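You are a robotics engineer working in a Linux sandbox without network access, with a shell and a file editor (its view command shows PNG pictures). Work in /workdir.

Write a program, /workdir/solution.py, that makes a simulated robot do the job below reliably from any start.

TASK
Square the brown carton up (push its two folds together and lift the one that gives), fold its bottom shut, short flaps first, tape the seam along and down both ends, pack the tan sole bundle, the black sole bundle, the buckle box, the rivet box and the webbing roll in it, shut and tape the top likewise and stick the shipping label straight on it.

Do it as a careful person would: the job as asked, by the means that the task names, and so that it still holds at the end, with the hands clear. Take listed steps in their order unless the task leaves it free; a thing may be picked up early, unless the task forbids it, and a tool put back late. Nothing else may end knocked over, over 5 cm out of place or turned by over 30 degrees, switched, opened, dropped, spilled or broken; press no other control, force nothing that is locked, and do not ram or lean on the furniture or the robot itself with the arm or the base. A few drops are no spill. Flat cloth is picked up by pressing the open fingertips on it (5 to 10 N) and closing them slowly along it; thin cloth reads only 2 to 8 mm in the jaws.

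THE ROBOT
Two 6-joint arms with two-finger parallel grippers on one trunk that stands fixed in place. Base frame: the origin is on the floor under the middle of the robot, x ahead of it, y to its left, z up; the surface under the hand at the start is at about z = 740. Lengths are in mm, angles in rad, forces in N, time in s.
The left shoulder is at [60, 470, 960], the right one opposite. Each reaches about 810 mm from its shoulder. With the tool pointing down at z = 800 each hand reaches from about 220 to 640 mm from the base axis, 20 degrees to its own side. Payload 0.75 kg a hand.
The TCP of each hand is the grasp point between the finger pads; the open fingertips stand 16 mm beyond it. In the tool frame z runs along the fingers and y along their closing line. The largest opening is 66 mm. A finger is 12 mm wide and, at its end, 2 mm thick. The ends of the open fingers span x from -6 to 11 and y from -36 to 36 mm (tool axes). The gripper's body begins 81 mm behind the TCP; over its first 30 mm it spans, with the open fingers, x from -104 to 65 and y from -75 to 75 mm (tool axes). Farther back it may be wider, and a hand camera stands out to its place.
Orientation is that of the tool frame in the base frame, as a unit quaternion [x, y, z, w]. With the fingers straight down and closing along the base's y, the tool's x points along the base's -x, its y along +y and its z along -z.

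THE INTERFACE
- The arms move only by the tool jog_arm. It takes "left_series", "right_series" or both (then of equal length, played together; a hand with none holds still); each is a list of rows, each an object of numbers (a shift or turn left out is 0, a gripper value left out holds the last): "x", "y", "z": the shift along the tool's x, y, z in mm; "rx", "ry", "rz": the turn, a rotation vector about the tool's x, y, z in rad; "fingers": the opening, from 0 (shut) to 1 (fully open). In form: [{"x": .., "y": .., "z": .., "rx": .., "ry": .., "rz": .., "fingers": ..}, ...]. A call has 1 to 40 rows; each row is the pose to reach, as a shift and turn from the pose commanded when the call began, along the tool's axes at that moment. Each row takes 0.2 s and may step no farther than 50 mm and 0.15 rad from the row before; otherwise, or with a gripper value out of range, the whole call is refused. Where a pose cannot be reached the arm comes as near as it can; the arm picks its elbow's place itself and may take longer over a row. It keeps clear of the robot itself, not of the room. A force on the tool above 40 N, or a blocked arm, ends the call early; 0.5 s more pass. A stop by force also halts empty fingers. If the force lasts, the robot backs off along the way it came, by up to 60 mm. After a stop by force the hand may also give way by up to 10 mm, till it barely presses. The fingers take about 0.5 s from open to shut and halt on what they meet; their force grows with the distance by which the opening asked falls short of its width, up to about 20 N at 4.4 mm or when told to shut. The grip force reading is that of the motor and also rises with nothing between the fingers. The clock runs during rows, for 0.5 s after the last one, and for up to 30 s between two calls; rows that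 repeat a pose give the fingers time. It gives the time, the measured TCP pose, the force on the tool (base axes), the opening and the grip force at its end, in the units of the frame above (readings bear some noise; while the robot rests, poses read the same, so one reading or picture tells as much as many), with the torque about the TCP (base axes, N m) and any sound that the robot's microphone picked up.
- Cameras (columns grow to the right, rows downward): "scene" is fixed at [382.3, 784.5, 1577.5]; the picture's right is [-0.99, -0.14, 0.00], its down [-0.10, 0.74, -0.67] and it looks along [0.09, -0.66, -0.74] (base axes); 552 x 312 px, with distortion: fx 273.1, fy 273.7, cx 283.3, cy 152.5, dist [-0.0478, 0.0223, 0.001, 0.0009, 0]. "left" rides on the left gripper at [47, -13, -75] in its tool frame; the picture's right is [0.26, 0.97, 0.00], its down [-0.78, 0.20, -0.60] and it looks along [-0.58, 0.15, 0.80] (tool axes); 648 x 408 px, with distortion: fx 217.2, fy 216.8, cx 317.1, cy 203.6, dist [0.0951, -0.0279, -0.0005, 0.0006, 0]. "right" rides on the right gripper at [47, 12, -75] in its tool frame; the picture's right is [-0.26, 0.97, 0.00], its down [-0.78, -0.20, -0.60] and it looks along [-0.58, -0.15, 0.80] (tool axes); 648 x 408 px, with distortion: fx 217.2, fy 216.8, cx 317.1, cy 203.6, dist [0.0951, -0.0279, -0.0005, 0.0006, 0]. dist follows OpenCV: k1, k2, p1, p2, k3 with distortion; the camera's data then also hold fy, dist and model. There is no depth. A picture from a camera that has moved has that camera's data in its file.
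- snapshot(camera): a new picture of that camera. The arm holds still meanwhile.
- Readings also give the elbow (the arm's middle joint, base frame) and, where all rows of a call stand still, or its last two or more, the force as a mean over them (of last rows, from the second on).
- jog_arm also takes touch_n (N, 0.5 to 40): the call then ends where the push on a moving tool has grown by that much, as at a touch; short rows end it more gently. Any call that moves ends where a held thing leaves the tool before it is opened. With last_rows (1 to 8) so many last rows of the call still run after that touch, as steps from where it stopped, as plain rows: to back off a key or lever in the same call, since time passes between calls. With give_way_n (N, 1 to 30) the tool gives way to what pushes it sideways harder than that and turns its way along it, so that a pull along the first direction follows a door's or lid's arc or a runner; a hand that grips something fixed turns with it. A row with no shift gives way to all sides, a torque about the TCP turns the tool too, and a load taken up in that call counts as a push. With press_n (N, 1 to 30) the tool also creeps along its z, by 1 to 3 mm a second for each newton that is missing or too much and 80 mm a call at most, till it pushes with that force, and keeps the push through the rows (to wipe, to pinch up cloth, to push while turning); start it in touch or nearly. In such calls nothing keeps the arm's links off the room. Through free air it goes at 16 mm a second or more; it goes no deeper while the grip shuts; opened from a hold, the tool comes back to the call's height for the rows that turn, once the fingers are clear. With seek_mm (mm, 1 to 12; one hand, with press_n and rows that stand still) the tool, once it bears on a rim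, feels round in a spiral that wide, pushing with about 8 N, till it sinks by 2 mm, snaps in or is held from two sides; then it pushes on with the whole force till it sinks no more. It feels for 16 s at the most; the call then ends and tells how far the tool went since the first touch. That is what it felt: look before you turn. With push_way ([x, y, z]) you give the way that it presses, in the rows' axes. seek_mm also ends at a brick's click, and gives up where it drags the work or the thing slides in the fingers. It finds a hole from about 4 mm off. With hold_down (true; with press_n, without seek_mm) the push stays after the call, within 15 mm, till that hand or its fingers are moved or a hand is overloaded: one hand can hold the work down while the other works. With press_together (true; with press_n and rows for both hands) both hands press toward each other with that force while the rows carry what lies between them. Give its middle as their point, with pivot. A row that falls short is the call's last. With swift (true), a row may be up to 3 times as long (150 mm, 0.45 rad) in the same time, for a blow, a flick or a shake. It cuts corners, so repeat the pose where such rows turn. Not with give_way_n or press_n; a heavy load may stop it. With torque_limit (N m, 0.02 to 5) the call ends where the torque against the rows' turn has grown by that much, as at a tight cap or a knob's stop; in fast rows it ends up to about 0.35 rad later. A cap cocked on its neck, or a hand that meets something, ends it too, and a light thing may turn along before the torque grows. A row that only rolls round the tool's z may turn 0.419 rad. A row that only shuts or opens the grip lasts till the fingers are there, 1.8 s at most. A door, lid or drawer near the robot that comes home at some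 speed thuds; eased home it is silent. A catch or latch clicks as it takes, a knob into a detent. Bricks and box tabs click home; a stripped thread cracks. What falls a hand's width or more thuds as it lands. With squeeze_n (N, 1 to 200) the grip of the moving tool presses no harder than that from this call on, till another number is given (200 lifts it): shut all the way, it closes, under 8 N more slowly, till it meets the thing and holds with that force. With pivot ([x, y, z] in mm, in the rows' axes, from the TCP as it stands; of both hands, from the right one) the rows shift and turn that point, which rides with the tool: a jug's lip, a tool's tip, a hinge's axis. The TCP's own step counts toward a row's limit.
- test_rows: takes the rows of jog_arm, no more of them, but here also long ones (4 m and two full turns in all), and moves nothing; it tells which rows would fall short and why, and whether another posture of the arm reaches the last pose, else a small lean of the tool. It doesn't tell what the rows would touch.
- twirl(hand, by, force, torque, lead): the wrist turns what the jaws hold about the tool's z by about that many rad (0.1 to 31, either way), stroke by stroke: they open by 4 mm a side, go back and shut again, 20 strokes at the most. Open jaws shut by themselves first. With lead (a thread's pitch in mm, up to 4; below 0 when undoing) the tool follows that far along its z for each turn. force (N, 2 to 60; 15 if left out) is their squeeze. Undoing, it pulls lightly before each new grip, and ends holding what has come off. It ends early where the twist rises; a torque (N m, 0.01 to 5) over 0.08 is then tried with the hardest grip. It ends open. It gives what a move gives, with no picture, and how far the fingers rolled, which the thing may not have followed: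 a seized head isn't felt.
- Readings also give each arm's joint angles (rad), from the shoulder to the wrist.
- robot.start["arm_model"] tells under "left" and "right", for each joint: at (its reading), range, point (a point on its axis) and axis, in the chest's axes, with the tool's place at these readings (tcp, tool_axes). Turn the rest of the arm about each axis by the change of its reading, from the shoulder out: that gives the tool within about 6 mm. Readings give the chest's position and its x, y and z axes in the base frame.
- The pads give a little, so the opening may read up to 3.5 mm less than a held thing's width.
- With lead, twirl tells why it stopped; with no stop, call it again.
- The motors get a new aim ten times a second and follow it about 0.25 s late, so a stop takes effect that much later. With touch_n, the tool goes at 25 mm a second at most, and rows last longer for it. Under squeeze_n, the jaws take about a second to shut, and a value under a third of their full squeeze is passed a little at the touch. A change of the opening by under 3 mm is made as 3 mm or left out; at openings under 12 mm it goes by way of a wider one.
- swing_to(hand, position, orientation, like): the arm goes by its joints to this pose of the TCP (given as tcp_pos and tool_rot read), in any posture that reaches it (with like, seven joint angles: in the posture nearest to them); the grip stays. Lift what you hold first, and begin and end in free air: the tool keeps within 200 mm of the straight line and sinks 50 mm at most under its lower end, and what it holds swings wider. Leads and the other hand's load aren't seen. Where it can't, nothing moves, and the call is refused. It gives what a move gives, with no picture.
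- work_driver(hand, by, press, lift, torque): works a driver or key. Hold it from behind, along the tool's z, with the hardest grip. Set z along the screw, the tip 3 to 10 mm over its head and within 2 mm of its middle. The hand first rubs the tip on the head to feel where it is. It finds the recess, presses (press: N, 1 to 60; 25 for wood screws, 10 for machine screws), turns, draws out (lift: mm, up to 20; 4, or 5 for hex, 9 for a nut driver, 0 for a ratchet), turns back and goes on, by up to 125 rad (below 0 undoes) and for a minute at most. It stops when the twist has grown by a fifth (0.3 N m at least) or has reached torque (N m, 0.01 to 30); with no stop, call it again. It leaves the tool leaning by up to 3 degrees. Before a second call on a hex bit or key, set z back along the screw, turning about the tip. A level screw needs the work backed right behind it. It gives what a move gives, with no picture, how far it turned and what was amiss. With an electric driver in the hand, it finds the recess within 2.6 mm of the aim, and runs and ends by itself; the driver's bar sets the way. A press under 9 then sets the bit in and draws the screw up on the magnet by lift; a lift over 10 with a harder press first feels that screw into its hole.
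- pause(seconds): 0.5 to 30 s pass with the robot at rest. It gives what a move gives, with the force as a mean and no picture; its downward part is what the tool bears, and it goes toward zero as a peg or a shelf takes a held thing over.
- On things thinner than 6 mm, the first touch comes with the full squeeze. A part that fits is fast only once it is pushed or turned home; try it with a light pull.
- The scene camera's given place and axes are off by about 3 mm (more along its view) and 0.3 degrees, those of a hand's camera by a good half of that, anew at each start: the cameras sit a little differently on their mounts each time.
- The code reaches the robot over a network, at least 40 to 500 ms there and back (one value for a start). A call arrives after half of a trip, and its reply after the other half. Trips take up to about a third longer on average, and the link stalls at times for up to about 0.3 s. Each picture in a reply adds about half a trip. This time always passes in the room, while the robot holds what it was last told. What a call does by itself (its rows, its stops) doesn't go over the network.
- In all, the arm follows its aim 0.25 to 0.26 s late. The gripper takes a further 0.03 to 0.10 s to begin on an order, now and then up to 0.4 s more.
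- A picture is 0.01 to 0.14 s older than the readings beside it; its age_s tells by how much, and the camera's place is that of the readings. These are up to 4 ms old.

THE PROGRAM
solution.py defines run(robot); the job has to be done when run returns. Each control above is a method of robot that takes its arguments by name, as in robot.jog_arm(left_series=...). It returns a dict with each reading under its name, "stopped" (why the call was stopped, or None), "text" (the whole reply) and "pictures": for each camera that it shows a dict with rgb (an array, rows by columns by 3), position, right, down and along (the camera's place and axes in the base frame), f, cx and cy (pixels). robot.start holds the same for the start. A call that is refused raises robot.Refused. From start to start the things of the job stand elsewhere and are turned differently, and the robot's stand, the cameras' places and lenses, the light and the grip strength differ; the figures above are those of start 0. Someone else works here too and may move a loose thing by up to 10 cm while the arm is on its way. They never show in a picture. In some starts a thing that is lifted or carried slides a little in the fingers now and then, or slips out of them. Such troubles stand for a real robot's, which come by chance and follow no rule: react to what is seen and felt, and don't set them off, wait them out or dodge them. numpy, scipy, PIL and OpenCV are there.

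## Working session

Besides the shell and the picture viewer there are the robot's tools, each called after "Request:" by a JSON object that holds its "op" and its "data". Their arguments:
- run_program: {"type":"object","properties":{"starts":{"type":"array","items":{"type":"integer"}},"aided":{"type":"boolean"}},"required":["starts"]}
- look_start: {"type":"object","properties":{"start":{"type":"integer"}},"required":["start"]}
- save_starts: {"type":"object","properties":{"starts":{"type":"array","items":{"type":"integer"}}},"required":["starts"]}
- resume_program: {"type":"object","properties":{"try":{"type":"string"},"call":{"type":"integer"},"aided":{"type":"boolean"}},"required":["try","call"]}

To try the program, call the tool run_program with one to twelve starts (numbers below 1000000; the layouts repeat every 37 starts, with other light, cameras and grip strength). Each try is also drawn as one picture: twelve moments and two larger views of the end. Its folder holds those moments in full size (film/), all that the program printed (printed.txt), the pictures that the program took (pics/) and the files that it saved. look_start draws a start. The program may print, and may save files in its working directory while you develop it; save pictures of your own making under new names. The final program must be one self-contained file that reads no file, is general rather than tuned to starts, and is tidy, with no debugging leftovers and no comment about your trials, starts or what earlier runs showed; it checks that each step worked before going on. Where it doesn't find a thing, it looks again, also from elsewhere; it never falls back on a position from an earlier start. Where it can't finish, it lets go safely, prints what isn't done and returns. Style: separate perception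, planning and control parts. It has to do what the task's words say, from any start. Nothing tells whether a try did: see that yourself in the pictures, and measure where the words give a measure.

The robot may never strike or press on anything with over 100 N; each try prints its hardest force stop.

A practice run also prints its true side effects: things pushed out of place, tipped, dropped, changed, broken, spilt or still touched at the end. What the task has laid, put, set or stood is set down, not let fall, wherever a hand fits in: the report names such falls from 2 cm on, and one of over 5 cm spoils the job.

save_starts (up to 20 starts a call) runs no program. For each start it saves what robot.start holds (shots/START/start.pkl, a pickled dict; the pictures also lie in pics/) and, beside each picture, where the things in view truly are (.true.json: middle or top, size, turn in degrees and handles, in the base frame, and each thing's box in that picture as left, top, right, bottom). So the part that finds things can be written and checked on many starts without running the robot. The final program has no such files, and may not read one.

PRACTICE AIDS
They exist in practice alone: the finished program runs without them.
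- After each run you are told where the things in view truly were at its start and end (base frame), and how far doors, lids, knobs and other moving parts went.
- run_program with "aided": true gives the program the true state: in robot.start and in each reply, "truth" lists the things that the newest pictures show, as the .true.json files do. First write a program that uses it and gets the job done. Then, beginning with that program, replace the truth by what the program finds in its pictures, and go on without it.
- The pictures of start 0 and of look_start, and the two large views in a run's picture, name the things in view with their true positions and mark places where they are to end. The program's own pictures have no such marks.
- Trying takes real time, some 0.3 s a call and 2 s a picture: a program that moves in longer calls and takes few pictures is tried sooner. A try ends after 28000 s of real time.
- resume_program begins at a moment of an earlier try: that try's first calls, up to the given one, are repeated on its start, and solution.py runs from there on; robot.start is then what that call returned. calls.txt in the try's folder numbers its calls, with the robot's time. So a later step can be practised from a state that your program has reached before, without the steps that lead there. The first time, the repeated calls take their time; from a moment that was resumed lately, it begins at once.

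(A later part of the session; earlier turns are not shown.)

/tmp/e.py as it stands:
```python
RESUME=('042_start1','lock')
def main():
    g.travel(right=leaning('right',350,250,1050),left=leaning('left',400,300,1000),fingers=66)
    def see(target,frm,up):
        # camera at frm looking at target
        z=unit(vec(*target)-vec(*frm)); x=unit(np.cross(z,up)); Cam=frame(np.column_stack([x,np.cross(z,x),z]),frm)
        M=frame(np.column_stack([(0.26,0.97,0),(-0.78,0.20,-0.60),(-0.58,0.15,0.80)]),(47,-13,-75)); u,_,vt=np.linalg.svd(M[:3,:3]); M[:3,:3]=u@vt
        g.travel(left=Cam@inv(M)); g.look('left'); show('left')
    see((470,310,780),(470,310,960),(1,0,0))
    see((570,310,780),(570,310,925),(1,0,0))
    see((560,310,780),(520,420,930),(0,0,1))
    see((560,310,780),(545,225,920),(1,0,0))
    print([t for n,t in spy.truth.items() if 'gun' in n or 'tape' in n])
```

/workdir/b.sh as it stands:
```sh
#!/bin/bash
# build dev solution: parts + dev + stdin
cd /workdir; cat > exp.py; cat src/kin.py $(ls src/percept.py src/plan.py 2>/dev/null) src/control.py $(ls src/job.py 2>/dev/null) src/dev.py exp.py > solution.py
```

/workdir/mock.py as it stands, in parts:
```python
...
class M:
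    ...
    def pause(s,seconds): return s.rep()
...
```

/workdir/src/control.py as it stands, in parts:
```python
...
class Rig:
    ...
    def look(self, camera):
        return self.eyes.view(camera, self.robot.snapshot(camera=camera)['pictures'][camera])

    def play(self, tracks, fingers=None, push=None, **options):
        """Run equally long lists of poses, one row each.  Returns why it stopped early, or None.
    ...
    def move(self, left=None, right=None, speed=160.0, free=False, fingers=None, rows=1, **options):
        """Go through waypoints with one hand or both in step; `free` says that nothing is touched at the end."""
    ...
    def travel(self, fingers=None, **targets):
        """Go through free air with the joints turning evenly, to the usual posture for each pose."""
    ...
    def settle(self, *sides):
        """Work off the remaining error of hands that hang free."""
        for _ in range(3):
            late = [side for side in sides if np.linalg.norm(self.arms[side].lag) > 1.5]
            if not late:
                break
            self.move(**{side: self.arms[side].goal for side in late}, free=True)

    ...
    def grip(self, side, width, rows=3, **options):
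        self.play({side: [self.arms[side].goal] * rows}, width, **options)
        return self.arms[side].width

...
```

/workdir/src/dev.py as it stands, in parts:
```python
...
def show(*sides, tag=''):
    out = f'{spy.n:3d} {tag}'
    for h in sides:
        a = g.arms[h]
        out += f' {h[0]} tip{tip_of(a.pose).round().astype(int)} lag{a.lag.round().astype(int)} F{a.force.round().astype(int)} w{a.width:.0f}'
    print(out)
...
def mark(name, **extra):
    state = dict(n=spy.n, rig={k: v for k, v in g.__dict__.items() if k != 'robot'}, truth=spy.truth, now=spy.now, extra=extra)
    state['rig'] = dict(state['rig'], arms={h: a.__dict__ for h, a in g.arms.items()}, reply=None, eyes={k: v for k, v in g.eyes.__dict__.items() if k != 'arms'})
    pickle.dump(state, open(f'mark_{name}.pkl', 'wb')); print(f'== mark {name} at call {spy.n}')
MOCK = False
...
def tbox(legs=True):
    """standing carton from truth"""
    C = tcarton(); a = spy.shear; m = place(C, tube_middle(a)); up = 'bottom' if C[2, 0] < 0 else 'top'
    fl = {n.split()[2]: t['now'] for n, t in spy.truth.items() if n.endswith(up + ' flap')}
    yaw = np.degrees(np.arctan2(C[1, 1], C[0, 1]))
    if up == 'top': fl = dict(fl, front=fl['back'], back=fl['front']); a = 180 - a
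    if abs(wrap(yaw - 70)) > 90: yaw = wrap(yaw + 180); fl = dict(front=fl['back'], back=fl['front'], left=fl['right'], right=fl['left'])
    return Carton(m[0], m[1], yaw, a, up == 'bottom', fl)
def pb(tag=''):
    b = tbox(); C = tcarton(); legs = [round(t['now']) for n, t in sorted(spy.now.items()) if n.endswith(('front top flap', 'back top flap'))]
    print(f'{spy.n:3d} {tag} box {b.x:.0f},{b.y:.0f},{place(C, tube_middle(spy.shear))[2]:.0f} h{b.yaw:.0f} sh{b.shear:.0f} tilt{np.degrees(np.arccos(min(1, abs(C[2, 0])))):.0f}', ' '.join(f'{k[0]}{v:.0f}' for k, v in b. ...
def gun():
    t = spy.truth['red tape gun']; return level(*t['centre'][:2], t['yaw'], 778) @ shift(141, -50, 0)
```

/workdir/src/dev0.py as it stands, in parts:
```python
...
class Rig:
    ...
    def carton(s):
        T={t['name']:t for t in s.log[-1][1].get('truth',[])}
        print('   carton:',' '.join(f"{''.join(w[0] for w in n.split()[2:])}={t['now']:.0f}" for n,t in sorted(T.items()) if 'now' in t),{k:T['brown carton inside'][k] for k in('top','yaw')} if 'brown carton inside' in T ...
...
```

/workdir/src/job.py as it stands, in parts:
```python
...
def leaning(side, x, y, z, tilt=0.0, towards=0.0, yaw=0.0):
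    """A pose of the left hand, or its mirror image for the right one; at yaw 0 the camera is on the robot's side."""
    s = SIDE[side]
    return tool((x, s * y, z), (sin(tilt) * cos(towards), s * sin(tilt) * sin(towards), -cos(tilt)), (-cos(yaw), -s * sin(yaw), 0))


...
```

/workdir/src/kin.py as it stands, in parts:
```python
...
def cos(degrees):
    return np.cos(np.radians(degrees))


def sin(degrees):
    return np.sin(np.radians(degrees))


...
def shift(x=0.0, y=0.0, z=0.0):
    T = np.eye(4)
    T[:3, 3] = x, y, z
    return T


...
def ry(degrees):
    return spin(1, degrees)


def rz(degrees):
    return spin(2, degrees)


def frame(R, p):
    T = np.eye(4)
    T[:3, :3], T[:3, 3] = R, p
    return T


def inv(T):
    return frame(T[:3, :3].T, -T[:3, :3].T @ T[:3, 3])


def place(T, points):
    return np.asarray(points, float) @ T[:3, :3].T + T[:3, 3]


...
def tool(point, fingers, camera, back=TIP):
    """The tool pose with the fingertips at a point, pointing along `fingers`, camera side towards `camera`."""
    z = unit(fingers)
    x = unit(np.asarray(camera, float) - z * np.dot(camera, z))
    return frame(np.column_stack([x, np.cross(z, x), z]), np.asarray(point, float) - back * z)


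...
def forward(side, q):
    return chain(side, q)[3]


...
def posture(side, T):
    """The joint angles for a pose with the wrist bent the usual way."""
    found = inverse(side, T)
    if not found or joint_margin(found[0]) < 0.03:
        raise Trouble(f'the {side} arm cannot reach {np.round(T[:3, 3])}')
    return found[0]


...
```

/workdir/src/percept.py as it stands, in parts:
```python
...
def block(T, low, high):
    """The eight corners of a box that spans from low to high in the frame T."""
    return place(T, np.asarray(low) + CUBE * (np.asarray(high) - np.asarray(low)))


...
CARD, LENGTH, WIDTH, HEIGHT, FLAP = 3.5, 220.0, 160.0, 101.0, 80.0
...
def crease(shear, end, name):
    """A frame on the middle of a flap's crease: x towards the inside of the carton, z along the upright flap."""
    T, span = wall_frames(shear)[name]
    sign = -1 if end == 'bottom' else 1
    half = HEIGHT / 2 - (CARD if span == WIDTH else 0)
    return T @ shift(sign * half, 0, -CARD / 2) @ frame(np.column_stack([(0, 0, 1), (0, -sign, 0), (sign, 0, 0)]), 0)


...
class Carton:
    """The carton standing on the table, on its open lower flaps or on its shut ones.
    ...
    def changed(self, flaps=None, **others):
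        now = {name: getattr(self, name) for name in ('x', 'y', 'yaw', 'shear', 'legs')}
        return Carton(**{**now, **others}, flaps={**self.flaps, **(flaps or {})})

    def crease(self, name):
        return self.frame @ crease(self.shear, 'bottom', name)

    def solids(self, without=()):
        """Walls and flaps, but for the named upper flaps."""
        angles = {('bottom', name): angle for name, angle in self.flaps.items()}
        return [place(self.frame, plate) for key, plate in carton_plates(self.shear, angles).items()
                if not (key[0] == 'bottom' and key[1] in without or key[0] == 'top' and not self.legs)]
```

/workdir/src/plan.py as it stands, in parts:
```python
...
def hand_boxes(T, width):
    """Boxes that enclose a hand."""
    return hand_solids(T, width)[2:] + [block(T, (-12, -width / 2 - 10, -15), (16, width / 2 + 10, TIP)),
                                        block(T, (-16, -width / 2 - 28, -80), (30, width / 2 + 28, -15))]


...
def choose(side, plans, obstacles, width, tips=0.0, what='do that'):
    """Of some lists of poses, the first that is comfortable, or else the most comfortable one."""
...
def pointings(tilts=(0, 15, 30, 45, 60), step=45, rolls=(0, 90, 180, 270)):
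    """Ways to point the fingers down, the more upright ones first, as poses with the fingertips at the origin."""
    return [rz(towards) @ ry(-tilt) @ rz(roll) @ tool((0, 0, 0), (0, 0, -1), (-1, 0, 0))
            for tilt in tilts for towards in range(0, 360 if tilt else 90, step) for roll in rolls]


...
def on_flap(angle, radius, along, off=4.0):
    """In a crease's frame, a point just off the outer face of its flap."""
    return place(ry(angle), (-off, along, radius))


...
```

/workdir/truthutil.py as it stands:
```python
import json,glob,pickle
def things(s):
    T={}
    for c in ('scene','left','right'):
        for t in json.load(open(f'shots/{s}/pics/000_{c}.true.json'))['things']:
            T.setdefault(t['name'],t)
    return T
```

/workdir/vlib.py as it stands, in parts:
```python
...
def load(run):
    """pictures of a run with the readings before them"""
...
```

View /workdir/start0/pics/000_scene.png

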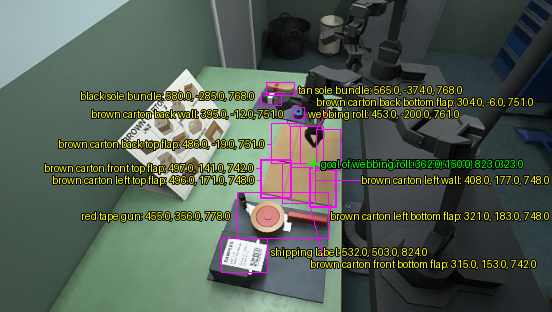

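```bash
cd /workdir; cat >> src/plan.py <<'E'


def corner_grips(carton, name, end, tilts=(55, 45, 65)):
    """Poses, in the frame of an upright long flap, that pinch it by its corner at the left or right end."""
    way = -np.sign(place(inv(carton.crease(name)), carton.crease(end)[:3, 3])[1])
    return [tool((0, -way * (LENGTH / 2 - 34), 46), (0, way * sin(tilt), -cos(tilt)), (0, 0, camera))
            for tilt in tilts for camera in (1, -1)]
E
./b.sh <<'E'
RESUME=('042_start1','lock')
def main():
    g.look('scene'); b=tbox(); pb()
    names={'right':'front','left':'back'}; P={}
    for s,n in names.items():
        F=b.crease(n); a=b.flaps[n]
        P[s]=choose(s,([F@ry(a)@G@shift(z=-60),F@ry(a)@G,F@ry(45)@G,F@ry(75)@G] for G in corner_grips(b,n,s)),b.solids([n,'left','right']),3,30)
        print(s,[np.degrees(posture(s,T)).round() for T in P[s]])
    G={s:inv(b.crease(n)@ry(b.flaps[n]))@P[s][1] for s,n in names.items()}
    g.travel(**{s:shift(z=60)@P[s][0] for s in P},fingers=30); g.move(**{s:P[s][0] for s in P},free=True); g.settle('left','right')
    g.move(**{s:P[s][1] for s in P},speed=80,free=True); g.settle('left','right'); g.look('scene'); pb()
    g.play({s:[P[s][1]]*4 for s in P},0); show('left','right'); pb()
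    for f,k in ((45,15),(60,40),(75,60),(82,82)):
        g.move(right=b.crease('front')@ry(f)@G['right'],left=b.crease('back')@ry(k)@G['left'],speed=30); show('left','right'); pb()
    spy.pause(seconds=3); g.look('scene'); pb(); mark('rolled',b=b.__dict__,G=G)
    g.move(right=b.crease('front')@ry(50)@G['right'],left=b.crease('back')@ry(50)@G['left'],speed=60); pb()
    g.play({s:[g.arms[s].goal]*3 for s in P},16); g.move(**{s:g.arms[s].goal@shift(z=-60) for s in P},free=True); g.look('scene'); pb(); mark('long')
E
python3 mock.py 1 2>&1 | tail -20
```

```text
169  box 417,63,871 h97 sh92 tilt0 f25 l80 b-1 r87 legs [0]
right [array([ 30.,  24.,  86.,  62.,  74., 105.]), array([ 37.,  28.,  86.,  64.,  67., 105.]), array([ 34.,  39.,  74.,  68.,  81., 120.]), array([ 32.,  54.,  60.,  78.,  95., 142.])]
left [array([13., 15., 96., 60., 63., 84.]), array([19., 21., 94., 63., 56., 83.]), array([ 29.,  10., 123., 121.,  30.,  -7.]), array([ 34.,  18., 133., 161.,  54., -68.])]
174  box 417,63,871 h97 sh92 tilt0 f25 l80 b-1 r87 legs [0]
175  l tip[490 150 967] lag[0 0 0] F[0 0 0] w0 r tip[364 -22 963] lag[0 0 0] F[0 0 0] w0
175  box 417,63,871 h97 sh92 tilt0 f25 l80 b-1 r87 legs [0]
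176  l tip[477 149 965] lag[0 0 0] F[0 0 0] w0 r tip[377 -20 954] lag[0 0 0] F[0 0 0] w0
176  box 417,63,871 h97 sh92 tilt0 f25 l80 b-1 r87 legs [0]
177  l tip[459 147 956] lag[0 0 0] F[0 0 0] w0 r tip[384 -20 944] lag[0 0 0] F[0 0 0] w0
177  box 417,63,871 h97 sh92 tilt0 f25 l80 b-1 r87 legs [0]
178  l tip[449 145 944] lag[0 0 0] F[0 0 0] w0 r tip[389 -19 933] lag[0 0 0] F[0 0 0] w0
178  box 417,63,871 h97 sh92 tilt0 f25 l80 b-1 r87 legs [0]
179  l tip[443 145 927] lag[0 0 0] F[0 0 0] w0 r tip[390 -19 927] lag[0 0 0] F[0 0 0] w0
179  box 417,63,871 h97 sh92 tilt0 f25 l80 b-1 r87 legs [0]
181  box 417,63,871 h97 sh92 tilt0 f25 l80 b-1 r87 legs [0]
== mark rolled at call 181
182  box 417,63,871 h97 sh92 tilt0 f25 l80 b-1 r87 legs [0]
185  box 417,63,871 h97 sh92 tilt0 f25 l80 b-1 r87 legs [0]
== mark long at call 185
```

Request:
{"op": "resume_program", "data": {"try": "runs/042_start1", "call": 168, "aided": true}}

```text
start 1: the program ran to its end; ended at 363 s after 19 calls; force stops 0; side effects: none; picture: runs/045_start1/film.png
truly, at the start (base frame, mm): tan sole bundle middle [405.0, -250.0, 768.0], turned -87.0 degrees; brown carton inside top [395.0, 100.0, 823.0], turned -90.0 degrees; black sole bundle middle [405.0, -340.0, 768.0], turned -87.0 degrees; buckle box middle [560.0, -242.0, 767.0], turned -94.0 degrees; rivet box middle [560.0, -320.0, 765.0], turned -94.0 degrees; webbing roll middle [545.0, -403.0, 761.0], turned -90.0 degrees; shipping label middle [525.0, 460.0, 824.0], turned -90.0 degrees; brown carton right bottom flap middle [353.0, -90.0, 745.0], turned to -0.0 degrees (shut 90.0, open 0.0); brown carton back bottom flap middle [349.0, -60.0, 751.0], turned to 0.0 degrees (shut 90.0, open 0.0); brown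 carton back wall middle [440.0, -60.0, 751.0], turned to 178.0 degrees (shut 90.0, open 0.0); sample board middle [470.0, -325.0, 744.0], turned -90.0 degrees; brown carton left bottom flap middle [353.0, 130.0, 748.0], turned to 0.0 degrees (shut 90.0, open 0.0); brown carton front bottom flap middle [349.0, 100.0, 742.0], turned to 0.0 degrees (shut 90.0, open 0.0); brown carton back top flap middle [531.0, -60.0, 751.0], turned to 0.0 degrees (shut 90.0, open 0.0); brown carton left wall middle [440.0, 130.0, 748.0], turned to 2.0 degrees (shut 90.0, open 0.0); brown carton left top flap middle [527.0, 130.0, 748.0], turned to 0.0 degrees (shut 90.0, open 0.0)
truly, at the end (base frame, mm): brown carton middle [343.0, 34.0, 871.0], turned -76.0 degrees; tan sole bundle middle [405.0, -250.0, 768.0], turned -87.0 degrees; brown carton inside top [422.0, 54.0, 916.0], turned -76.0 degrees; black sole bundle middle [405.0, -340.0, 768.0], turned -87.0 degrees; buckle box middle [560.0, -242.0, 767.0], turned -94.0 degrees; rivet box middle [560.0, -320.0, 765.0], turned -94.0 degrees; webbing roll middle [545.0, -403.0, 761.0], turned -90.0 degrees; shipping label middle [525.0, 460.0, 824.0], turned -90.0 degrees; brown carton right bottom flap middle [439.0, -15.0, 921.0], turned to 86.1 degrees (shut 90.0, open 0.0); brown carton left bottom flap middle [404.0, 124.0, 921.0], turned to 86.0 degrees (shut 90.0, open 0.0); brown carton right wall middle [450.0, -54.0, 871.0], turned to 90.0 degrees (shut 90.0, open 0.0); brown carton left wall middle [394.0, 163.0, 871.0], turned to 90.0 degrees (shut 90.0, open 0.0); brown carton front bottom flap middle [367.0, 41.0, 954.0], turned to 38.7 degrees (shut 90.0, open 0.0); brown carton back bottom flap middle [477.0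, 69.0, 954.0], turned to 38.1 degrees (shut 90.0, open 0.0); brown carton back wall middle [501.0, 75.0, 871.0], turned to 90.0 degrees (shut 90.0, open 0.0); brown carton right top flap middle [449.0, -54.0, 784.0], turned to 0.0 degrees (shut 90.0, open 0.0)
truly, parts that move: brown carton right bottom flap turns from 90 (shut) to 0 (open) degrees: -0 at the start, -0 to 89.2 on the way, 86.1 at the end; brown carton back bottom flap turns from 90 (shut) to 0 (open) degrees: 0 at the start, -1.3 to 69.8 on the way, 38.1 at the end; brown carton back wall turns from 90 (shut) to 0 (open) degrees: 178 at the start, 87.7 to 178 on the way, 90 at the end; brown carton left bottom flap turns from 90 (shut) to 0 (open) degrees: 0 at the start, 0 to 91.8 on the way, 86 at the end; brown carton front bottom flap turns from 90 (shut) to 0 (open) degrees: 0 at the start, 0 to 70.2 on the way, 38.7 at the end; brown carton back top flap turns from 90 (shut) to 0 (open) degrees: 0 at the start, 0 to 0 on the way, 0 at the end; brown carton left wall turns from 90 (shut) to 0 (open) degrees: 2 at the start, 2 to 92.3 on the way, 90 at the end; brown carton left top flap turns from 90 (shut) to 0 (open) degrees: 0 at the start, 0 to 0 on the way, 0 at the end
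169  box 417,63,871 h97 sh92 tilt0 f25 l80 b-1 r87 legs []
right [array([ 30.,  24.,  86.,  62.,  74., 105.]), array([ 37.,  28.,  86.,  64.,  67., 105.]), array([ 34.,  39.,  74.,  68.,  81., 120.]), array([ 32.,  54.,  60.,  78.,  95., 142.])]
left [array([13., 15., 96., 60., 63., 84.]), array([19., 21., 94., 63., 56., 83.]), array([ 29.,  10., 123., 121.,  30.,  -7.]), array([ 34.,  18., 133., 161.,  54., -68.])]
176  box 417,63,871 h97 sh92 tilt0 f23 l80 b-1 r87 legs []
177  l tip[491 150 968] lag[1 0 1] F[-6  2  1] w3 r tip[365 -21 964] lag[1 1 1] F[6 4 0] w2
177  box 418,62,871 h97 sh92 tilt0 f24 l80 b-1 r87 legs []
178  l tip[486 156 967] lag[9 7 2] F[6 1 0] w4 r tip[379 -22 963] lag[ 2 -2  9] F[-7 -6  8] w6
178  box 424,64,872 h101 sh92 tilt0 f28 l81 b5 r88 legs []
179  l tip[474 158 967] lag[14 12 11] F[4 5 7] w13 r tip[397 -26 965] lag[13 -6 21] F[-6 -9 14] w12
179  box 428,61,871 h110 sh91 tilt0 f30 l82 b13 r87 legs []
180  l tip[445 138 949] lag[-4 -8  5] F[-1 -1  5] w4 r tip[400 -23 939] lag[11 -4  6] F[-4 -3  2] w3
180  box 418,54,871 h105 sh91 tilt0 f69 l88 b51 r89 legs []
181  l tip[442 140 937] lag[-1 -5 10] F[-2  4 26] w5 r tip[399 -21 939] lag[ 9 -3 11] F[-3 -2  8] w4
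181  box 420,57,872 h103 sh92 tilt0 f70 l92 b70 r89 legs []
183  box 420,57,872 h103 sh92 tilt0 f70 l92 b70 r89 legs []
== mark rolled at call 183
184  box 417,58,872 h100 sh92 tilt0 f50 l89 b49 r89 legs []
187  box 422,55,871 h104 sh90 tilt0 f39 l86 b38 r86 legs []
== mark long at call 187
```

```bash
cd /workdir
cat K.py; cat lay.py | head -30; python3 - <<'E'
import json,glob
for s in range(37):
    T={}
    for f in glob.glob(f'/workdir/shots/{s}/pics/*.true.json')+glob.glob(f'/workdir/shots/{s}/*.true.json'):
        d=json.load(open(f))
        for t in (d if isinstance(d,list) else d.get('things',d)):
            T[t['name']]=t
    if s==0: print(T['red tape gun'],T['shipping label'],T['webbing roll'],T.get('brown carton inside'))
    g=T.get('red tape gun'); b=T.get('sample board'); l=T.get('shipping label')
    print(s,g and (g['centre'][:2],g['yaw']),b and (b['centre'][:2],b['yaw']),l and (l['centre'][:2],l['yaw']))
E
```

```text
ns={}
exec(''.join(open(f'/workdir/src/{n}.py').read() for n in('kin','percept','plan')),ns); globals().update(ns)
import numpy as np
np.set_printoptions(precision=1,suppress=True,linewidth=200)
def iks(s,T):
    w=T[:3,3]-T[:3,2]*HAND-shoulder(s)
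    return f'{np.linalg.norm(w):.0f} '+' | '.join(f'{np.degrees(q).round().astype(int)} m{joint_margin(q):.2f}' for q in inverse(s,T))
from vlib import *
import truthutil
for s in range(37):
    T=truthutil.things(s); d=pickle.load(open(f'shots/{s}/start.pkl','rb'))
    def c(n): return np.array(T[n]['centre'][:2]) if n in T else None
    yaw=T['brown carton inside']['yaw']+90; top=np.array(T['brown carton inside']['top'])
    mid=place(shift(*top)@rz(yaw),(45,-80,0))[:2]
    f=lambda n:(f"{c(n)[0]:.0f},{c(n)[1]:.0f},{T[n]['yaw']:.0f}" if n in T else '-')
    print(s,f'C {mid[0]:.0f},{mid[1]:.0f},{yaw:.0f}','tan',f('tan sole bundle'),'roll',f('webbing roll'),'gun',f('red tape gun'),'lab',f('shipping label'),'cam',(d['pictures']['scene']['position']/10).round().astype(int))
{'name': 'red tape gun', 'centre': [455.0, 356.0, 778.0], 'size': [307.0, 125.0, 58.0], 'yaw': -2.0, 'tilt': 0, 'foot_top_z': [749.0, 807.0], 'handles': [[361.0, 343.0, 778.0]], 'box': [328, 57, 465, 250]} {'name': 'shipping label', 'centre': [532.0, 503.0, 824.0], 'size': [76.0, 114.0, 0.0], 'yaw': -92.0, 'tilt': 0, 'foot_top_z': [823.0, 825.0], 'box': [437, 227, 508, 273]} {'name': 'webbing roll', 'centre': [453.0, -200.0, 761.0], 'size': [54.0, 54.0, 25.0], 'yaw': 80.0, 'tilt': 0, 'foot_top_z': [749.0, 774.0], 'box': [-27, 43, -7, 86]} {'name': 'brown carton inside', 'top': [362.0, 150.0, 823.0], 'size': [208.0, 148.0], 'yaw': -94.0}
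0 ([455.0, 356.0], -2.0) None ([532.0, 503.0], -92.0)
1 None ([470.0, -325.0], -90.0) ([525.0, 460.0], -90.0)
2 ([438.0, 310.0], -4.0) ([469.0, -318.0], -88.0) ([519.0, 455.0], -94.0)
3 None None ([525.0, 410.0], -90.0)
4 ([494.0, 308.0], -2.0) ([524.0, -302.0], -88.0) ([571.0, 454.0], -92.0)
5 None ([479.0, -373.0], -103.0) ([525.0, 410.0], -90.0)
6 None ([453.0, -313.0], -94.0) ([494.0, 457.0], -92.0)
7 ([454.0, 360.0], 0.0) None ([525.0, 510.0], -90.0)
8 ([507.0, 312.0], -1.0) None ([582.0, 460.0], -91.0)
9 ([454.0, 360.0], 0.0) None ([525.0, 510.0], -90.0)
10 None None ([516.0, 463.0], -87.0)
11 None ([446.0, -312.0], -94.0) ([490.0, 457.0], -91.0)
12 None ([458.0, -388.0], -69.0) ([493.0, 410.0], -88.0)
13 ([455.0, 262.0], -2.0) ([468.0, -360.0], -82.0) ([532.0, 409.0], -92.0)
14 ([473.0, 408.0], -2.0) None ([550.0, 555.0], -92.0)
15 None ([429.0, -315.0], -81.0) ([495.0, 457.0], -90.0)
16 ([504.0, 360.0], 0.0) None ([575.0, 510.0], -90.0)
17 ([493.0, 257.0], 1.0) None ([561.0, 408.0], -89.0)
18 ([553.0, 361.0], 0.0) None ([625.0, 510.0], -90.0)
19 ([411.0, 206.0], -1.0) ([415.0, -399.0], -86.0) ([485.0, 354.0], -91.0)
20 ([427.0, 262.0], -2.0) None ([503.0, 410.0], -92.0)
21 None ([500.0, -303.0], -81.0) ([526.0, 506.0], -89.0)
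22 None ([463.0, -383.0], -7.0) ([575.0, 410.0], -90.0)
23 ([454.0, 360.0], 0.0) ([470.0, -274.0], -90.0) ([525.0, 510.0], -90.0)
24 ([504.0, 260.0], 0.0) ([544.0, -371.0], -86.0) ([575.0, 410.0], -90.0)
25 None ([463.0, -314.0], -86.0) ([521.0, 457.0], -91.0)
26 ([504.0, 310.0], 0.0) None ([575.0, 460.0], -90.0)
27 None ([533.0, -327.0], -98.0) ([595.0, 449.0], -96.0)
28 ([455.0, 356.0], 4.0) None ([517.0, 510.0], -86.0)
29 None ([485.0, -292.0], -89.0) ([525.0, 460.0], -90.0)
30 ([454.0, 210.0], 0.0) ([464.0, -415.0], -94.0) ([525.0, 360.0], -90.0)
31 ([419.0, 209.0], 2.0) None ([486.0, 360.0], -88.0)
32 ([454.0, 210.0], 0.0) ([470.0, -425.0], -90.0) ([525.0, 360.0], -90.0)
33 ([490.0, 360.0], 5.0) None ([549.0, 515.0], -85.0)
34 ([417.0, 257.0], -2.0) ([451.0, -354.0], -90.0) ([493.0, 405.0], -92.0)
35 None ([472.0, -401.0], -88.0) ([525.0, 360.0], -90.0)
36 ([457.0, 312.0], -5.0) None ([541.0, 454.0], -95.0)
```

```bash
cd /workdir; cat vlib.py mont.py | head -80; ls runs/018_start1 v | head -100
```

```text
import pickle,numpy as np,cv2,sys,glob
for f in ('kin','percept'): exec(compile(open(f'/workdir/src/{f}.py').read(),f'/workdir/src/{f}.py','exec'))
np.set_printoptions(precision=1,suppress=True,linewidth=200)
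def load(run):
    """pictures of a run with the readings before them"""
    log=pickle.load(open(f'/workdir/runs/{run}/log.pkl','rb')); out=[]; last=None; truth={}
    for e in log:
        r=e['reply']; truth=dict(truth,**{t['name']:t for t in r.get('truth',[])})
        if 'left_joint angles' in r: last=r
        for c,p in r['cams'].items():
            p=dict(p,rgb=cv2.imread(f'/workdir/runs/{run}/p{e["n"]:03d}_{c}.png')[:,:,::-1])
            out.append(dict(n=e['n'],cam=c,pic=p,reading=last,truth=truth,arms=e['arms'],eyes=e.get('eyes'),q={h:np.delete(last[h+'_joint angles'],2) for h in SIDE},w={h:last[h+'_grip_width'] for h in SIDE}))
    return out
def mkview(s):
    v=View(s['pic'])
    for h in SIDE:
        T=forward(h,s['q'][h])
        if h==s['cam']: v.hide(finger_solids(T,s['w'][h]))
        else: v.hide(hand_solids(T,s['w'][h])+limb_solids(h,s['q'][h]))
    return v
def draw(v,parts,scale=1,wire=False):
    im=np.clip(v.rgb,0,255).astype(np.uint8)[:,:,::-1].copy(); im[v.hidden>0]=im[v.hidden>0]//2+np.uint8([40,0,0])
    im=cv2.resize(im,None,fx=scale,fy=scale,interpolation=cv2.INTER_CUBIC)
    for c,solids in parts:
        if wire:
            pairs=np.array([(8*k+a,8*k+b) for k in range(len(solids)) for a,b in CUBE_EDGES]); share=np.tile(np.linspace(0,1,25),len(pairs)); pairs=np.repeat(pairs,25,0)
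        else: pairs,share,normal=v.outline(solids)
        if not len(pairs): continue
        px,ok=v.project(along_edges(np.concatenate(solids),pairs,share))
        for u in px[ok]: cv2.circle(im,tuple(np.round((u+.5)*scale-.5).astype(int).tolist()),0 if wire else 1,(255,0,255),-1)
    return im
def tile(ims,cols,path):
    H=max(i.shape[0] for i in ims);W=max(i.shape[1] for i in ims); M=np.zeros(((len(ims)+cols-1)//cols*H,cols*W,3),np.uint8)
    for k,i in enumerate(ims): M[k//cols*H:k//cols*H+i.shape[0],k%cols*W:k%cols*W+i.shape[1]]=i
    cv2.imwrite(path,M)
exec(compile(open('/workdir/src/control.py').read(),'/workdir/src/control.py','exec'))
def eyes_of(s,raw=False):
    arms={h:Arm(h,s['reading']) for h in SIDE}; e=Eyes(arms)
    if s['arms'] and not raw:
        for h in SIDE: arms[h].__dict__.update(s['arms'][h]); arms[h].read(s['reading'])
        e.__dict__.update(s['eyes'])
    return e
def view_of(s,raw=False): return eyes_of(s,raw).view(s['cam'],s['pic'])
def grey(a): return cv2.cvtColor(np.clip(128+127*a,0,255).astype(np.uint8),cv2.COLOR_GRAY2BGR)
def ortho(v,z,x0,x1,y0,y1,px=3,step=20):
    """top view at height z: up=+x, left=+y, with grid labels"""
    X,Y=np.meshgrid(np.arange(x1,x0,-1/px),np.arange(y1,y0,-1/px),indexing='ij')
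    im=np.clip(v.from_above(v.rgb,z,np.dstack([X,Y]))[0],0,255).astype(np.uint8)[:,:,::-1].copy()
    for x in range(int(np.ceil(x0/step)*step),int(x1),step):
        r=int((x1-x)*px); cv2.putText(im,str(x),(0,r+4),0,.35,(0,255,255),1)
        for y in range(int(np.ceil(y0/step)*step),int(y1),step): cv2.circle(im,(int((y1-y)*px),r),1,(0,255,255),-1)
    for y in range(int(np.ceil(y0/step)*step),int(y1),step): cv2.putText(im,str(y),(int((y1-y)*px)-10,10),0,.35,(0,255,255),1)
    return im
import sys,cv2,numpy as np,glob
# usage: mont.py out cols scale files...
out,cols,sc=sys.argv[1],int(sys.argv[2]),float(sys.argv[3])
ims=[]
for f in sys.argv[4:]:
    crop=None
    if '@' in f: f,c=f.split('@'); crop=[int(v) for v in c.split(',')]
    im=cv2.imread(f)
    if crop: im=im[crop[1]:crop[3],crop[0]:crop[2]]
    im=cv2.resize(im,None,fx=sc,fy=sc,interpolation=cv2.INTER_CUBIC if sc>1 else cv2.INTER_AREA)
    cv2.putText(im,f.split('/')[-1][:-4],(3,12),0,.45,(0,255,255),1)
    ims.append(im)
H=max(i.shape[0] for i in ims);W=max(i.shape[1] for i in ims)
rows=(len(ims)+cols-1)//cols
M=np.zeros((rows*H,cols*W,3),np.uint8)
for k,i in enumerate(ims): M[k//cols*H:k//cols*H+i.shape[0],k%cols*W:k%cols*W+i.shape[1]]=i
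cv2.imwrite(out,M)
runs/018_start1:
calls.txt
film
film.png
log.pkl
mark_a50.pkl
mark_cal.pkl
mark_pinned.pkl
p000_left.png
p000_right.png
p000_scene.png
p002_left.png
p003_right.png
p004_scene.png
p006_left.png
p007_right.png
p009_left.png
p010_right.png
p012_left.png
p013_right.png
p014_scene.png
p016_left.png
p017_right.png
p019_left.png
p020_right.png
p022_left.png
p023_right.png
p025_scene.png
p029_left.png
p031_left.png
p033_left.png
p043_scene.png
p044_left.png
p048_scene.png
pics
printed.txt
solution.py

v:
a.png
b.png
cal_016_start1.pkl
```

```bash
cd /workdir; ./b.sh <<'E'
RESUME=('045_start1','rolled')
def main():
    g.look('scene'); b=tbox(); pb(); G=S['G']; names={'right':'front','left':'back'}
    b=Carton(419,58,100)
    def both(b,a,h=0): return {s:shift(z=h)@b.crease(n)@ry(a)@G[s] for s,n in names.items()}
    g.move(**both(b,62,0),speed=40); g.move(**both(b,62,10),speed=40)
    for k in (.33,.66,1): c=Carton(419-29*k,58-78*k,100-60*k); g.move(**both(c,62,10),speed=100)
    g.move(**both(c,62,0),speed=40); g.move(**both(c,48,0),speed=40); g.look('scene'); pb()
    g.play({s:[g.arms[s].goal]*3 for s in names},16); g.move(**{s:[g.arms[s].goal@shift(z=-50),shift(z=60)@g.arms[s].goal@shift(z=-50)] for s in names},free=True); g.look('scene'); pb()
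    b=c.changed(dict(front=39,back=39)) if MOCK else tbox()
    P={}
    for s,n,al in (('left','front',35),('right','back',-35)):
        F=b.crease(n); y=place(inv(F),place(b.rim,(al,0,0)))[1]; a=b.flaps[n]
        pts=[place(F,p) for p in (on_flap(a,55,y)+(0,0,45),on_flap(a,55,y),on_flap(60,55,y),on_flap(76,55,y),on_flap(92,55,y))]
        other=hand_boxes(P['left'][-1],0) if P else []
        P[s]=choose(s,([shift(*p)@rz(b.yaw)@T for p in pts] for T in pointings((30,45))),b.changed(dict(front=90,back=90,left=90,right=90)).solids()+other,0,30)
        print(s,inv(b.rim)[:3,:3]@P[s][0][:3,2],inv(b.rim)[:3,:3]@P[s][0][:3,0])
    g.travel(**{s:shift(z=40)@P[s][0] for s in P},fingers=0); g.move(**{s:P[s][0] for s in P},free=True)
    g.move(**{s:P[s][1:3] for s in P},speed=50); pb()
    g.move(**{s:P[s][3:] for s in P},speed=50,push={s:(0,0,-7) for s in P}); show('left','right'); pb(); spy.pause(seconds=3); g.look('scene'); pb()
    g.move(**{s:P[s][2::-1] for s in P},speed=80,push={s:(0,0,0) for s in P}); pb()
    U=gun()
    g.travel(left=U@tool((-150,33,110),(0,0,-1),(1,0,0)),right=leaning('right',330,300,1050),fingers=66); g.look('scene'); pb(); mark('shut'); g.look('left')
    for p,d in (((-170,33,70),(0,0,-1)),((-40,-20,70),(0,.3,-1)),((-30,60,70),(0.3,-.3,-1))):
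        g.move(left=U@tool(p,d,(-1,0,0)),free=True); g.look('left')
E
python3 mock.py 1 2>&1 | tail -20
```

```text
184  box 420,57,872 h103 sh92 tilt0 f70 l92 b70 r89 legs []
192  box 420,57,872 h103 sh92 tilt0 f70 l92 b70 r89 legs []
195  box 420,57,872 h103 sh92 tilt0 f70 l92 b70 r89 legs []
left [-0.4 -0.4 -0.9] [ 0.6  0.6 -0.5]
right [ 0.5  0.  -0.9] [ 0. -1. -0.]
199  box 420,57,872 h103 sh92 tilt0 f70 l92 b70 r89 legs []
200  l tip[400  23 923] lag[0 0 0] F[0 0 0] w0 r tip[380 -63 923] lag[0 0 0] F[0 0 0] w0
200  box 420,57,872 h103 sh92 tilt0 f70 l92 b70 r89 legs []
202  box 420,57,872 h103 sh92 tilt0 f70 l92 b70 r89 legs []
203  box 420,57,872 h103 sh92 tilt0 f70 l92 b70 r89 legs []
205  box 420,57,872 h103 sh92 tilt0 f70 l92 b70 r89 legs []
== mark shut at call 205
TROUBLE the left arm cannot reach [442. 294. 899.] [1134] g.move(left=U@tool(p,d,(-1,0,0)),free=True); g.look('left')
```

```bash
cd /workdir; sed -i 's/U@tool((-150,33,110),(0,0,-1),(1,0,0))/U@tool((-150,33,130),(0,0,-1),(-1,0,0))/; s/g.move(left=U@tool(p,d,(-1,0,0)),free=True); g.look/g.travel(left=U@tool(p,d,(-1,0,0))); g.look/' exp.py; cp exp.py /tmp/e.py; ./b.sh < /tmp/e.py; python3 mock.py 1 2>&1 | tail -3
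```

```text
203  box 420,57,872 h103 sh92 tilt0 f70 l92 b70 r89 legs []
205  box 420,57,872 h103 sh92 tilt0 f70 l92 b70 r89 legs []
== mark shut at call 205
```

Request:
{"op": "resume_program", "data": {"try": "runs/045_start1", "call": 183, "aided": true}}

```text
start 1: the program ran to its end; ended at 410 s after 29 calls; force stops 0; side effects: none; picture: runs/046_start1/film.png
truly, at the start (base frame, mm): tan sole bundle middle [405.0, -250.0, 768.0], turned -87.0 degrees; brown carton inside top [395.0, 100.0, 823.0], turned -90.0 degrees; black sole bundle middle [405.0, -340.0, 768.0], turned -87.0 degrees; buckle box middle [560.0, -242.0, 767.0], turned -94.0 degrees; rivet box middle [560.0, -320.0, 765.0], turned -94.0 degrees; webbing roll middle [545.0, -403.0, 761.0], turned -90.0 degrees; shipping label middle [525.0, 460.0, 824.0], turned -90.0 degrees; brown carton right bottom flap middle [353.0, -90.0, 745.0], turned to -0.0 degrees (shut 90.0, open 0.0); brown carton back bottom flap middle [349.0, -60.0, 751.0], turned to 0.0 degrees (shut 90.0, open 0.0); brown carton back wall middle [440.0, -60.0, 751.0], turned to 178.0 degrees (shut 90.0, open 0.0); sample board middle [470.0, -325.0, 744.0], turned -90.0 degrees; brown carton left bottom flap middle [353.0, 130.0, 748.0], turned to 0.0 degrees (shut 90.0, open 0.0); brown carton front bottom flap middle [349.0, 100.0, 742.0], turned to 0.0 degrees (shut 90.0, open 0.0); brown carton back top flap middle [531.0, -60.0, 751.0], turned to 0.0 degrees (shut 90.0, open 0.0); brown carton left wall middle [440.0, 130.0, 748.0], turned to 2.0 degrees (shut 90.0, open 0.0); brown carton left top flap middle [527.0, 130.0, 748.0], turned to 0.0 degrees (shut 90.0, open 0.0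)
truly, at the end (base frame, mm): brown carton middle [327.0, 42.0, 871.0], turned -134.0 degrees; tan sole bundle middle [405.0, -250.0, 768.0], turned -87.0 degrees; black sole bundle middle [405.0, -340.0, 768.0], turned -87.0 degrees; buckle box middle [560.0, -242.0, 767.0], turned -94.0 degrees; rivet box middle [560.0, -320.0, 765.0], turned -94.0 degrees; webbing roll middle [545.0, -403.0, 761.0], turned -90.0 degrees; shipping label middle [525.0, 460.0, 824.0], turned -90.0 degrees; red tape gun middle [453.0, 311.0, 778.0], turned 0.0 degrees; label feeder middle [551.0, 460.0, 786.0], turned -90.0 degrees; tape and label board middle [460.0, 385.0, 744.0], turned -90.0 degrees; brown carton right bottom flap middle [336.0, -68.0, 919.0], turned to 88.3 degrees (shut 90.0, open 0.0); brown carton left wall middle [462.0, 65.0, 871.0], turned to 88.5 degrees (shut 90.0, open 0.0); brown carton right wall middle [307.0, -97.0, 871.0], turned to 88.5 degrees (shut 90.0, open 0.0); brown carton back bottom flap middle [419.0, -52.0, 948.0], turned to 50.9 degrees (shut 90.0, open 0.0); brown carton left top flap middle [462.0, 65.0, 784.0], turned to 0.0 degrees (shut 90.0, open 0.0); brown carton back wall middle [442.0, -74.0, 871.0], turned to 91.5 degrees (shut 90.0, open 0.0)
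truly, parts that move: brown carton right bottom flap turns from 90 (shut) to 0 (open) degrees: -0 at the start, -0 to 90 on the way, 88.3 at the end; brown carton back bottom flap turns from 90 (shut) to 0 (open) degrees: 0 at the start, -1.3 to 90.3 on the way, 50.9 at the end; brown carton back wall turns from 90 (shut) to 0 (open) degrees: 178 at the start, 87.7 to 178 on the way, 91.5 at the end; brown carton left bottom flap turns from 90 (shut) to 0 (open) degrees: 0 at the start, 0 to 91.8 on the way, 88.3 at the end; brown carton front bottom flap turns from 90 (shut) to 0 (open) degrees: 0 at the start, 0 to 90.3 on the way, 50.9 at the end; brown carton back top flap turns from 90 (shut) to 0 (open) degrees: 0 at the start, 0 to 0.9 on the way, 0.1 at the end; brown carton left wall turns from 90 (shut) to 0 (open) degrees: 2 at the start, 2 to 92.3 on the way, 88.5 at the end; brown carton left top flap turns from 90 (shut) to 0 (open) degrees: 0 at the start, 0 to 0 on the way, 0 at the end
184  box 420,57,872 h103 sh92 tilt0 f70 l92 b70 r89 legs []
192  box 388,-21,872 h43 sh90 tilt0 f47 l87 b47 r87 legs []
195  box 387,-16,871 h46 sh90 tilt0 f39 l86 b38 r86 legs []
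left [-0.5  0.  -0.9] [ 0.9 -0.  -0.5]
right [ 0.5  0.  -0.9] [ 0. -1. -0.]
199  box 388,-17,871 h46 sh90 tilt0 f56 l88 b54 r88 legs [1]
200  l tip[392  28 926] lag[0 1 3] F[ 1  1 12] w0 r tip[388 -65 923] lag[ 6 -5  0] F[3 0 8] w0
200  box 387,-17,871 h46 sh90 tilt0 f90 l90 b90 r90 legs [1]
202  box 387,-17,871 h46 sh90 tilt0 f90 l90 b90 r90 legs [1]
203  box 384,-16,871 h46 sh88 tilt0 f51 l88 b51 r88 legs [0]
205  box 385,-16,871 h46 sh88 tilt0 f51 l88 b51 r88 legs []
== mark shut at call 205
```

```bash
cd /workdir; ls runs/046_start1/p*.png; python3 mont.py v/a.png 2 1.0 runs/046_start1/p206_left.png runs/046_start1/p208_left.png runs/046_start1/p210_left.png runs/046_start1/p212_left.png
```

```text
runs/046_start1/p000_scene.png
runs/046_start1/p184_scene.png
runs/046_start1/p192_scene.png
runs/046_start1/p195_scene.png
runs/046_start1/p202_scene.png
runs/046_start1/p205_scene.png
runs/046_start1/p206_left.png
runs/046_start1/p208_left.png
runs/046_start1/p210_left.png
runs/046_start1/p212_left.png
```

View /workdir/v/a.png

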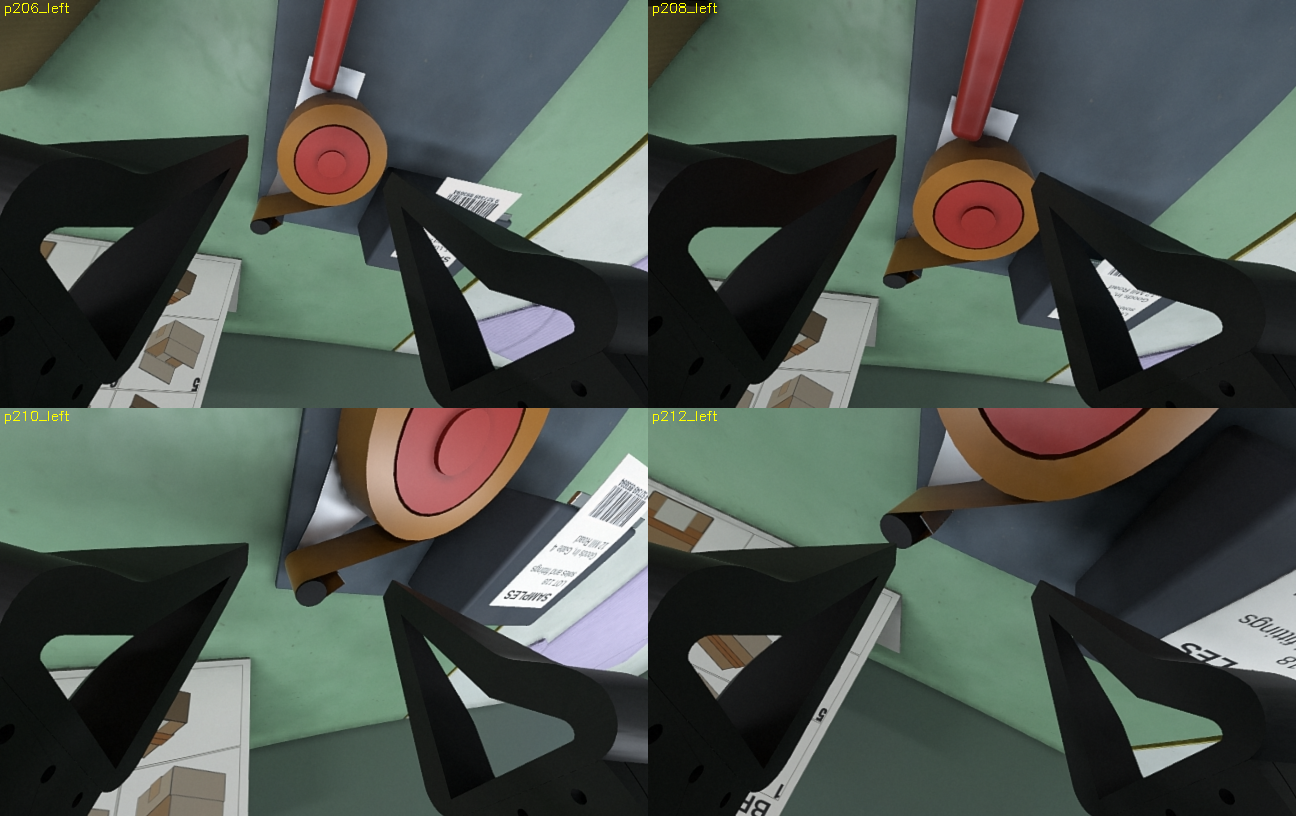

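```bash
cd /workdir
cat >> src/plan.py <<'E'


# The gun's frame: origin in the middle of its roller, x towards its nose, y towards the roll's side, z along the axles.
ROLLER = 12.0
GUN_GRIP = tool((-172, 33, -12), (sin(35), 0, -cos(35)), (1, 0, 0))


def gun_boxes(U):
    return [block(U, (-160, -10, -29), (-48, 113, 29)), block(U, (-48, -14, -29), (12, 28, 29)),
            block(U, (-296, 21, -17), (-160, 45, 17))]


def gun_at(along, height, lean):
    """In the rim's frame: the gun with its roller there and its handle leaning forward."""
    return shift(along, 0, height) @ ry(lean) @ frame(np.column_stack([(0, 0, -1), (-1, 0, 0), (0, 1, 0)]), 0)
E
./b.sh <<'E'
RESUME=('046_start1','shut')
def main():
    g.look('left'); U=gun(); T=U@GUN_GRIP; b=Carton(385,-16,46,flaps=dict(front=51,back=51,left=88,right=88))
    print(np.degrees(posture('left',T)).round())
    g.travel(left=shift(z=110)@T,fingers=46); g.move(left=shift(z=50)@T,free=True); g.settle('left'); g.look('left')
    g.move(left=T,speed=60,free=True); g.settle('left'); show('left'); print(g.grip('left',0,rows=5)); g.look('left'); show('left')
    q=L.q_goal-L.q; print('dq',q*1000)
    g.move(left=shift(z=40)@T,speed=40); g.look('left'); show('left'); print('dq',(L.q_goal-L.q)*1000,spy.truth['red tape gun'],g.reply.get('left_wrist_torque'))
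    g.move(left=shift(z=250)@T); g.look('left'); show('left'); print('dq',(L.q_goal-L.q)*1000,spy.truth['red tape gun']); mark('lifted')
    E=shift(-40,200,70)@b.rim@gun_at(-140,0,0)@GUN_GRIP; print(np.degrees(posture('left',E)).round())
    q0,q1=L.q_goal+L.offset,posture('left',E)
    for k in np.linspace(0,1,7): print((forward('left',q0+(q1-q0)*k)@inv(GUN_GRIP))[:3,3],end='')
    g.travel(left=E); g.look('left'); g.look('scene'); show('left'); print(spy.truth['red tape gun']); mark('gun')
E
python3 mock.py 1 2>&1 | tail -13
```

```text
210  l tip[422 294 766] lag[0 0 0] F[0 0 0] w46
0.0
212  l tip[422 294 766] lag[0 0 0] F[0 0 0] w0
dq [0. 0. 0. 0. 0. 0.]
214  l tip[422 294 806] lag[0 0 0] F[0 0 0] w0
dq [0. 0. 0. 0. 0. 0.] {'name': 'red tape gun', 'centre': [453.0, 311.0, 778.0], 'size': [307.0, 125.0, 58.0], 'yaw': 0.0, 'tilt': 0, 'foot_top_z': [749.0, 807.0], 'handles': [[360.0, 293.0, 778.0]]} [0.01, -0.02, 0.02]
216  l tip[ 422  294 1016] lag[0 0 0] F[0 0 0] w0
dq [0. 0. 0. 0. 0. 0.] {'name': 'red tape gun', 'centre': [453.0, 311.0, 778.0], 'size': [307.0, 125.0, 58.0], 'yaw': 0.0, 'tilt': 0, 'foot_top_z': [749.0, 807.0], 'handles': [[360.0, 293.0, 778.0]]}
== mark lifted at call 216
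[ 81. -11.  97. -39.  52.  50.]
[ 594.  261. 1028.][ 580.9  267.7 1058.8][ 546.2  270.1 1064.3][ 493.5  257.4 1047.5][ 424.9  221.4 1019. ][342.1 161.1 994.7][247.7  83.3 991. ]219  l tip[ 233   51 1163] lag[0 0 0] F[0 0 0] w0
{'name': 'red tape gun', 'centre': [453.0, 311.0, 778.0], 'size': [307.0, 125.0, 58.0], 'yaw': 0.0, 'tilt': 0, 'foot_top_z': [749.0, 807.0], 'handles': [[360.0, 293.0, 778.0]]}
== mark gun at call 219
```

```bash
cd /workdir; sed 's/shift(-40,200,70)/shift(-40,200,100)/' exp.py > /tmp/e.py; ./b.sh < /tmp/e.py; python3 mock.py 1 2>&1 | grep -i -E -A3 "trouble|row|error|^\[ *-?[0-9]+\. "
```

```text
[  36.   22.  133. -102.   20.  -46.]
210  l tip[422 294 766] lag[0 0 0] F[0 0 0] w46
0.0
212  l tip[422 294 766] lag[0 0 0] F[0 0 0] w0
--
[ 81. -11.  91. -36.  57.  45.]
[ 594.  261. 1028.][ 582.1  265.9 1063.9][ 548.   267.1 1074.6][ 495.3  253.9 1062.9][ 426.3  218.3 1039.4][ 342.7  159.2 1020. ][ 247.7   83.3 1021. ]219  l tip[ 233   51 1193] lag[0 0 0] F[0 0 0] w0
{'name': 'red tape gun', 'centre': [453.0, 311.0, 778.0], 'size': [307.0, 125.0, 58.0], 'yaw': 0.0, 'tilt': 0, 'foot_top_z': [749.0, 807.0], 'handles': [[360.0, 293.0, 778.0]]}
== mark gun at call 219
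```

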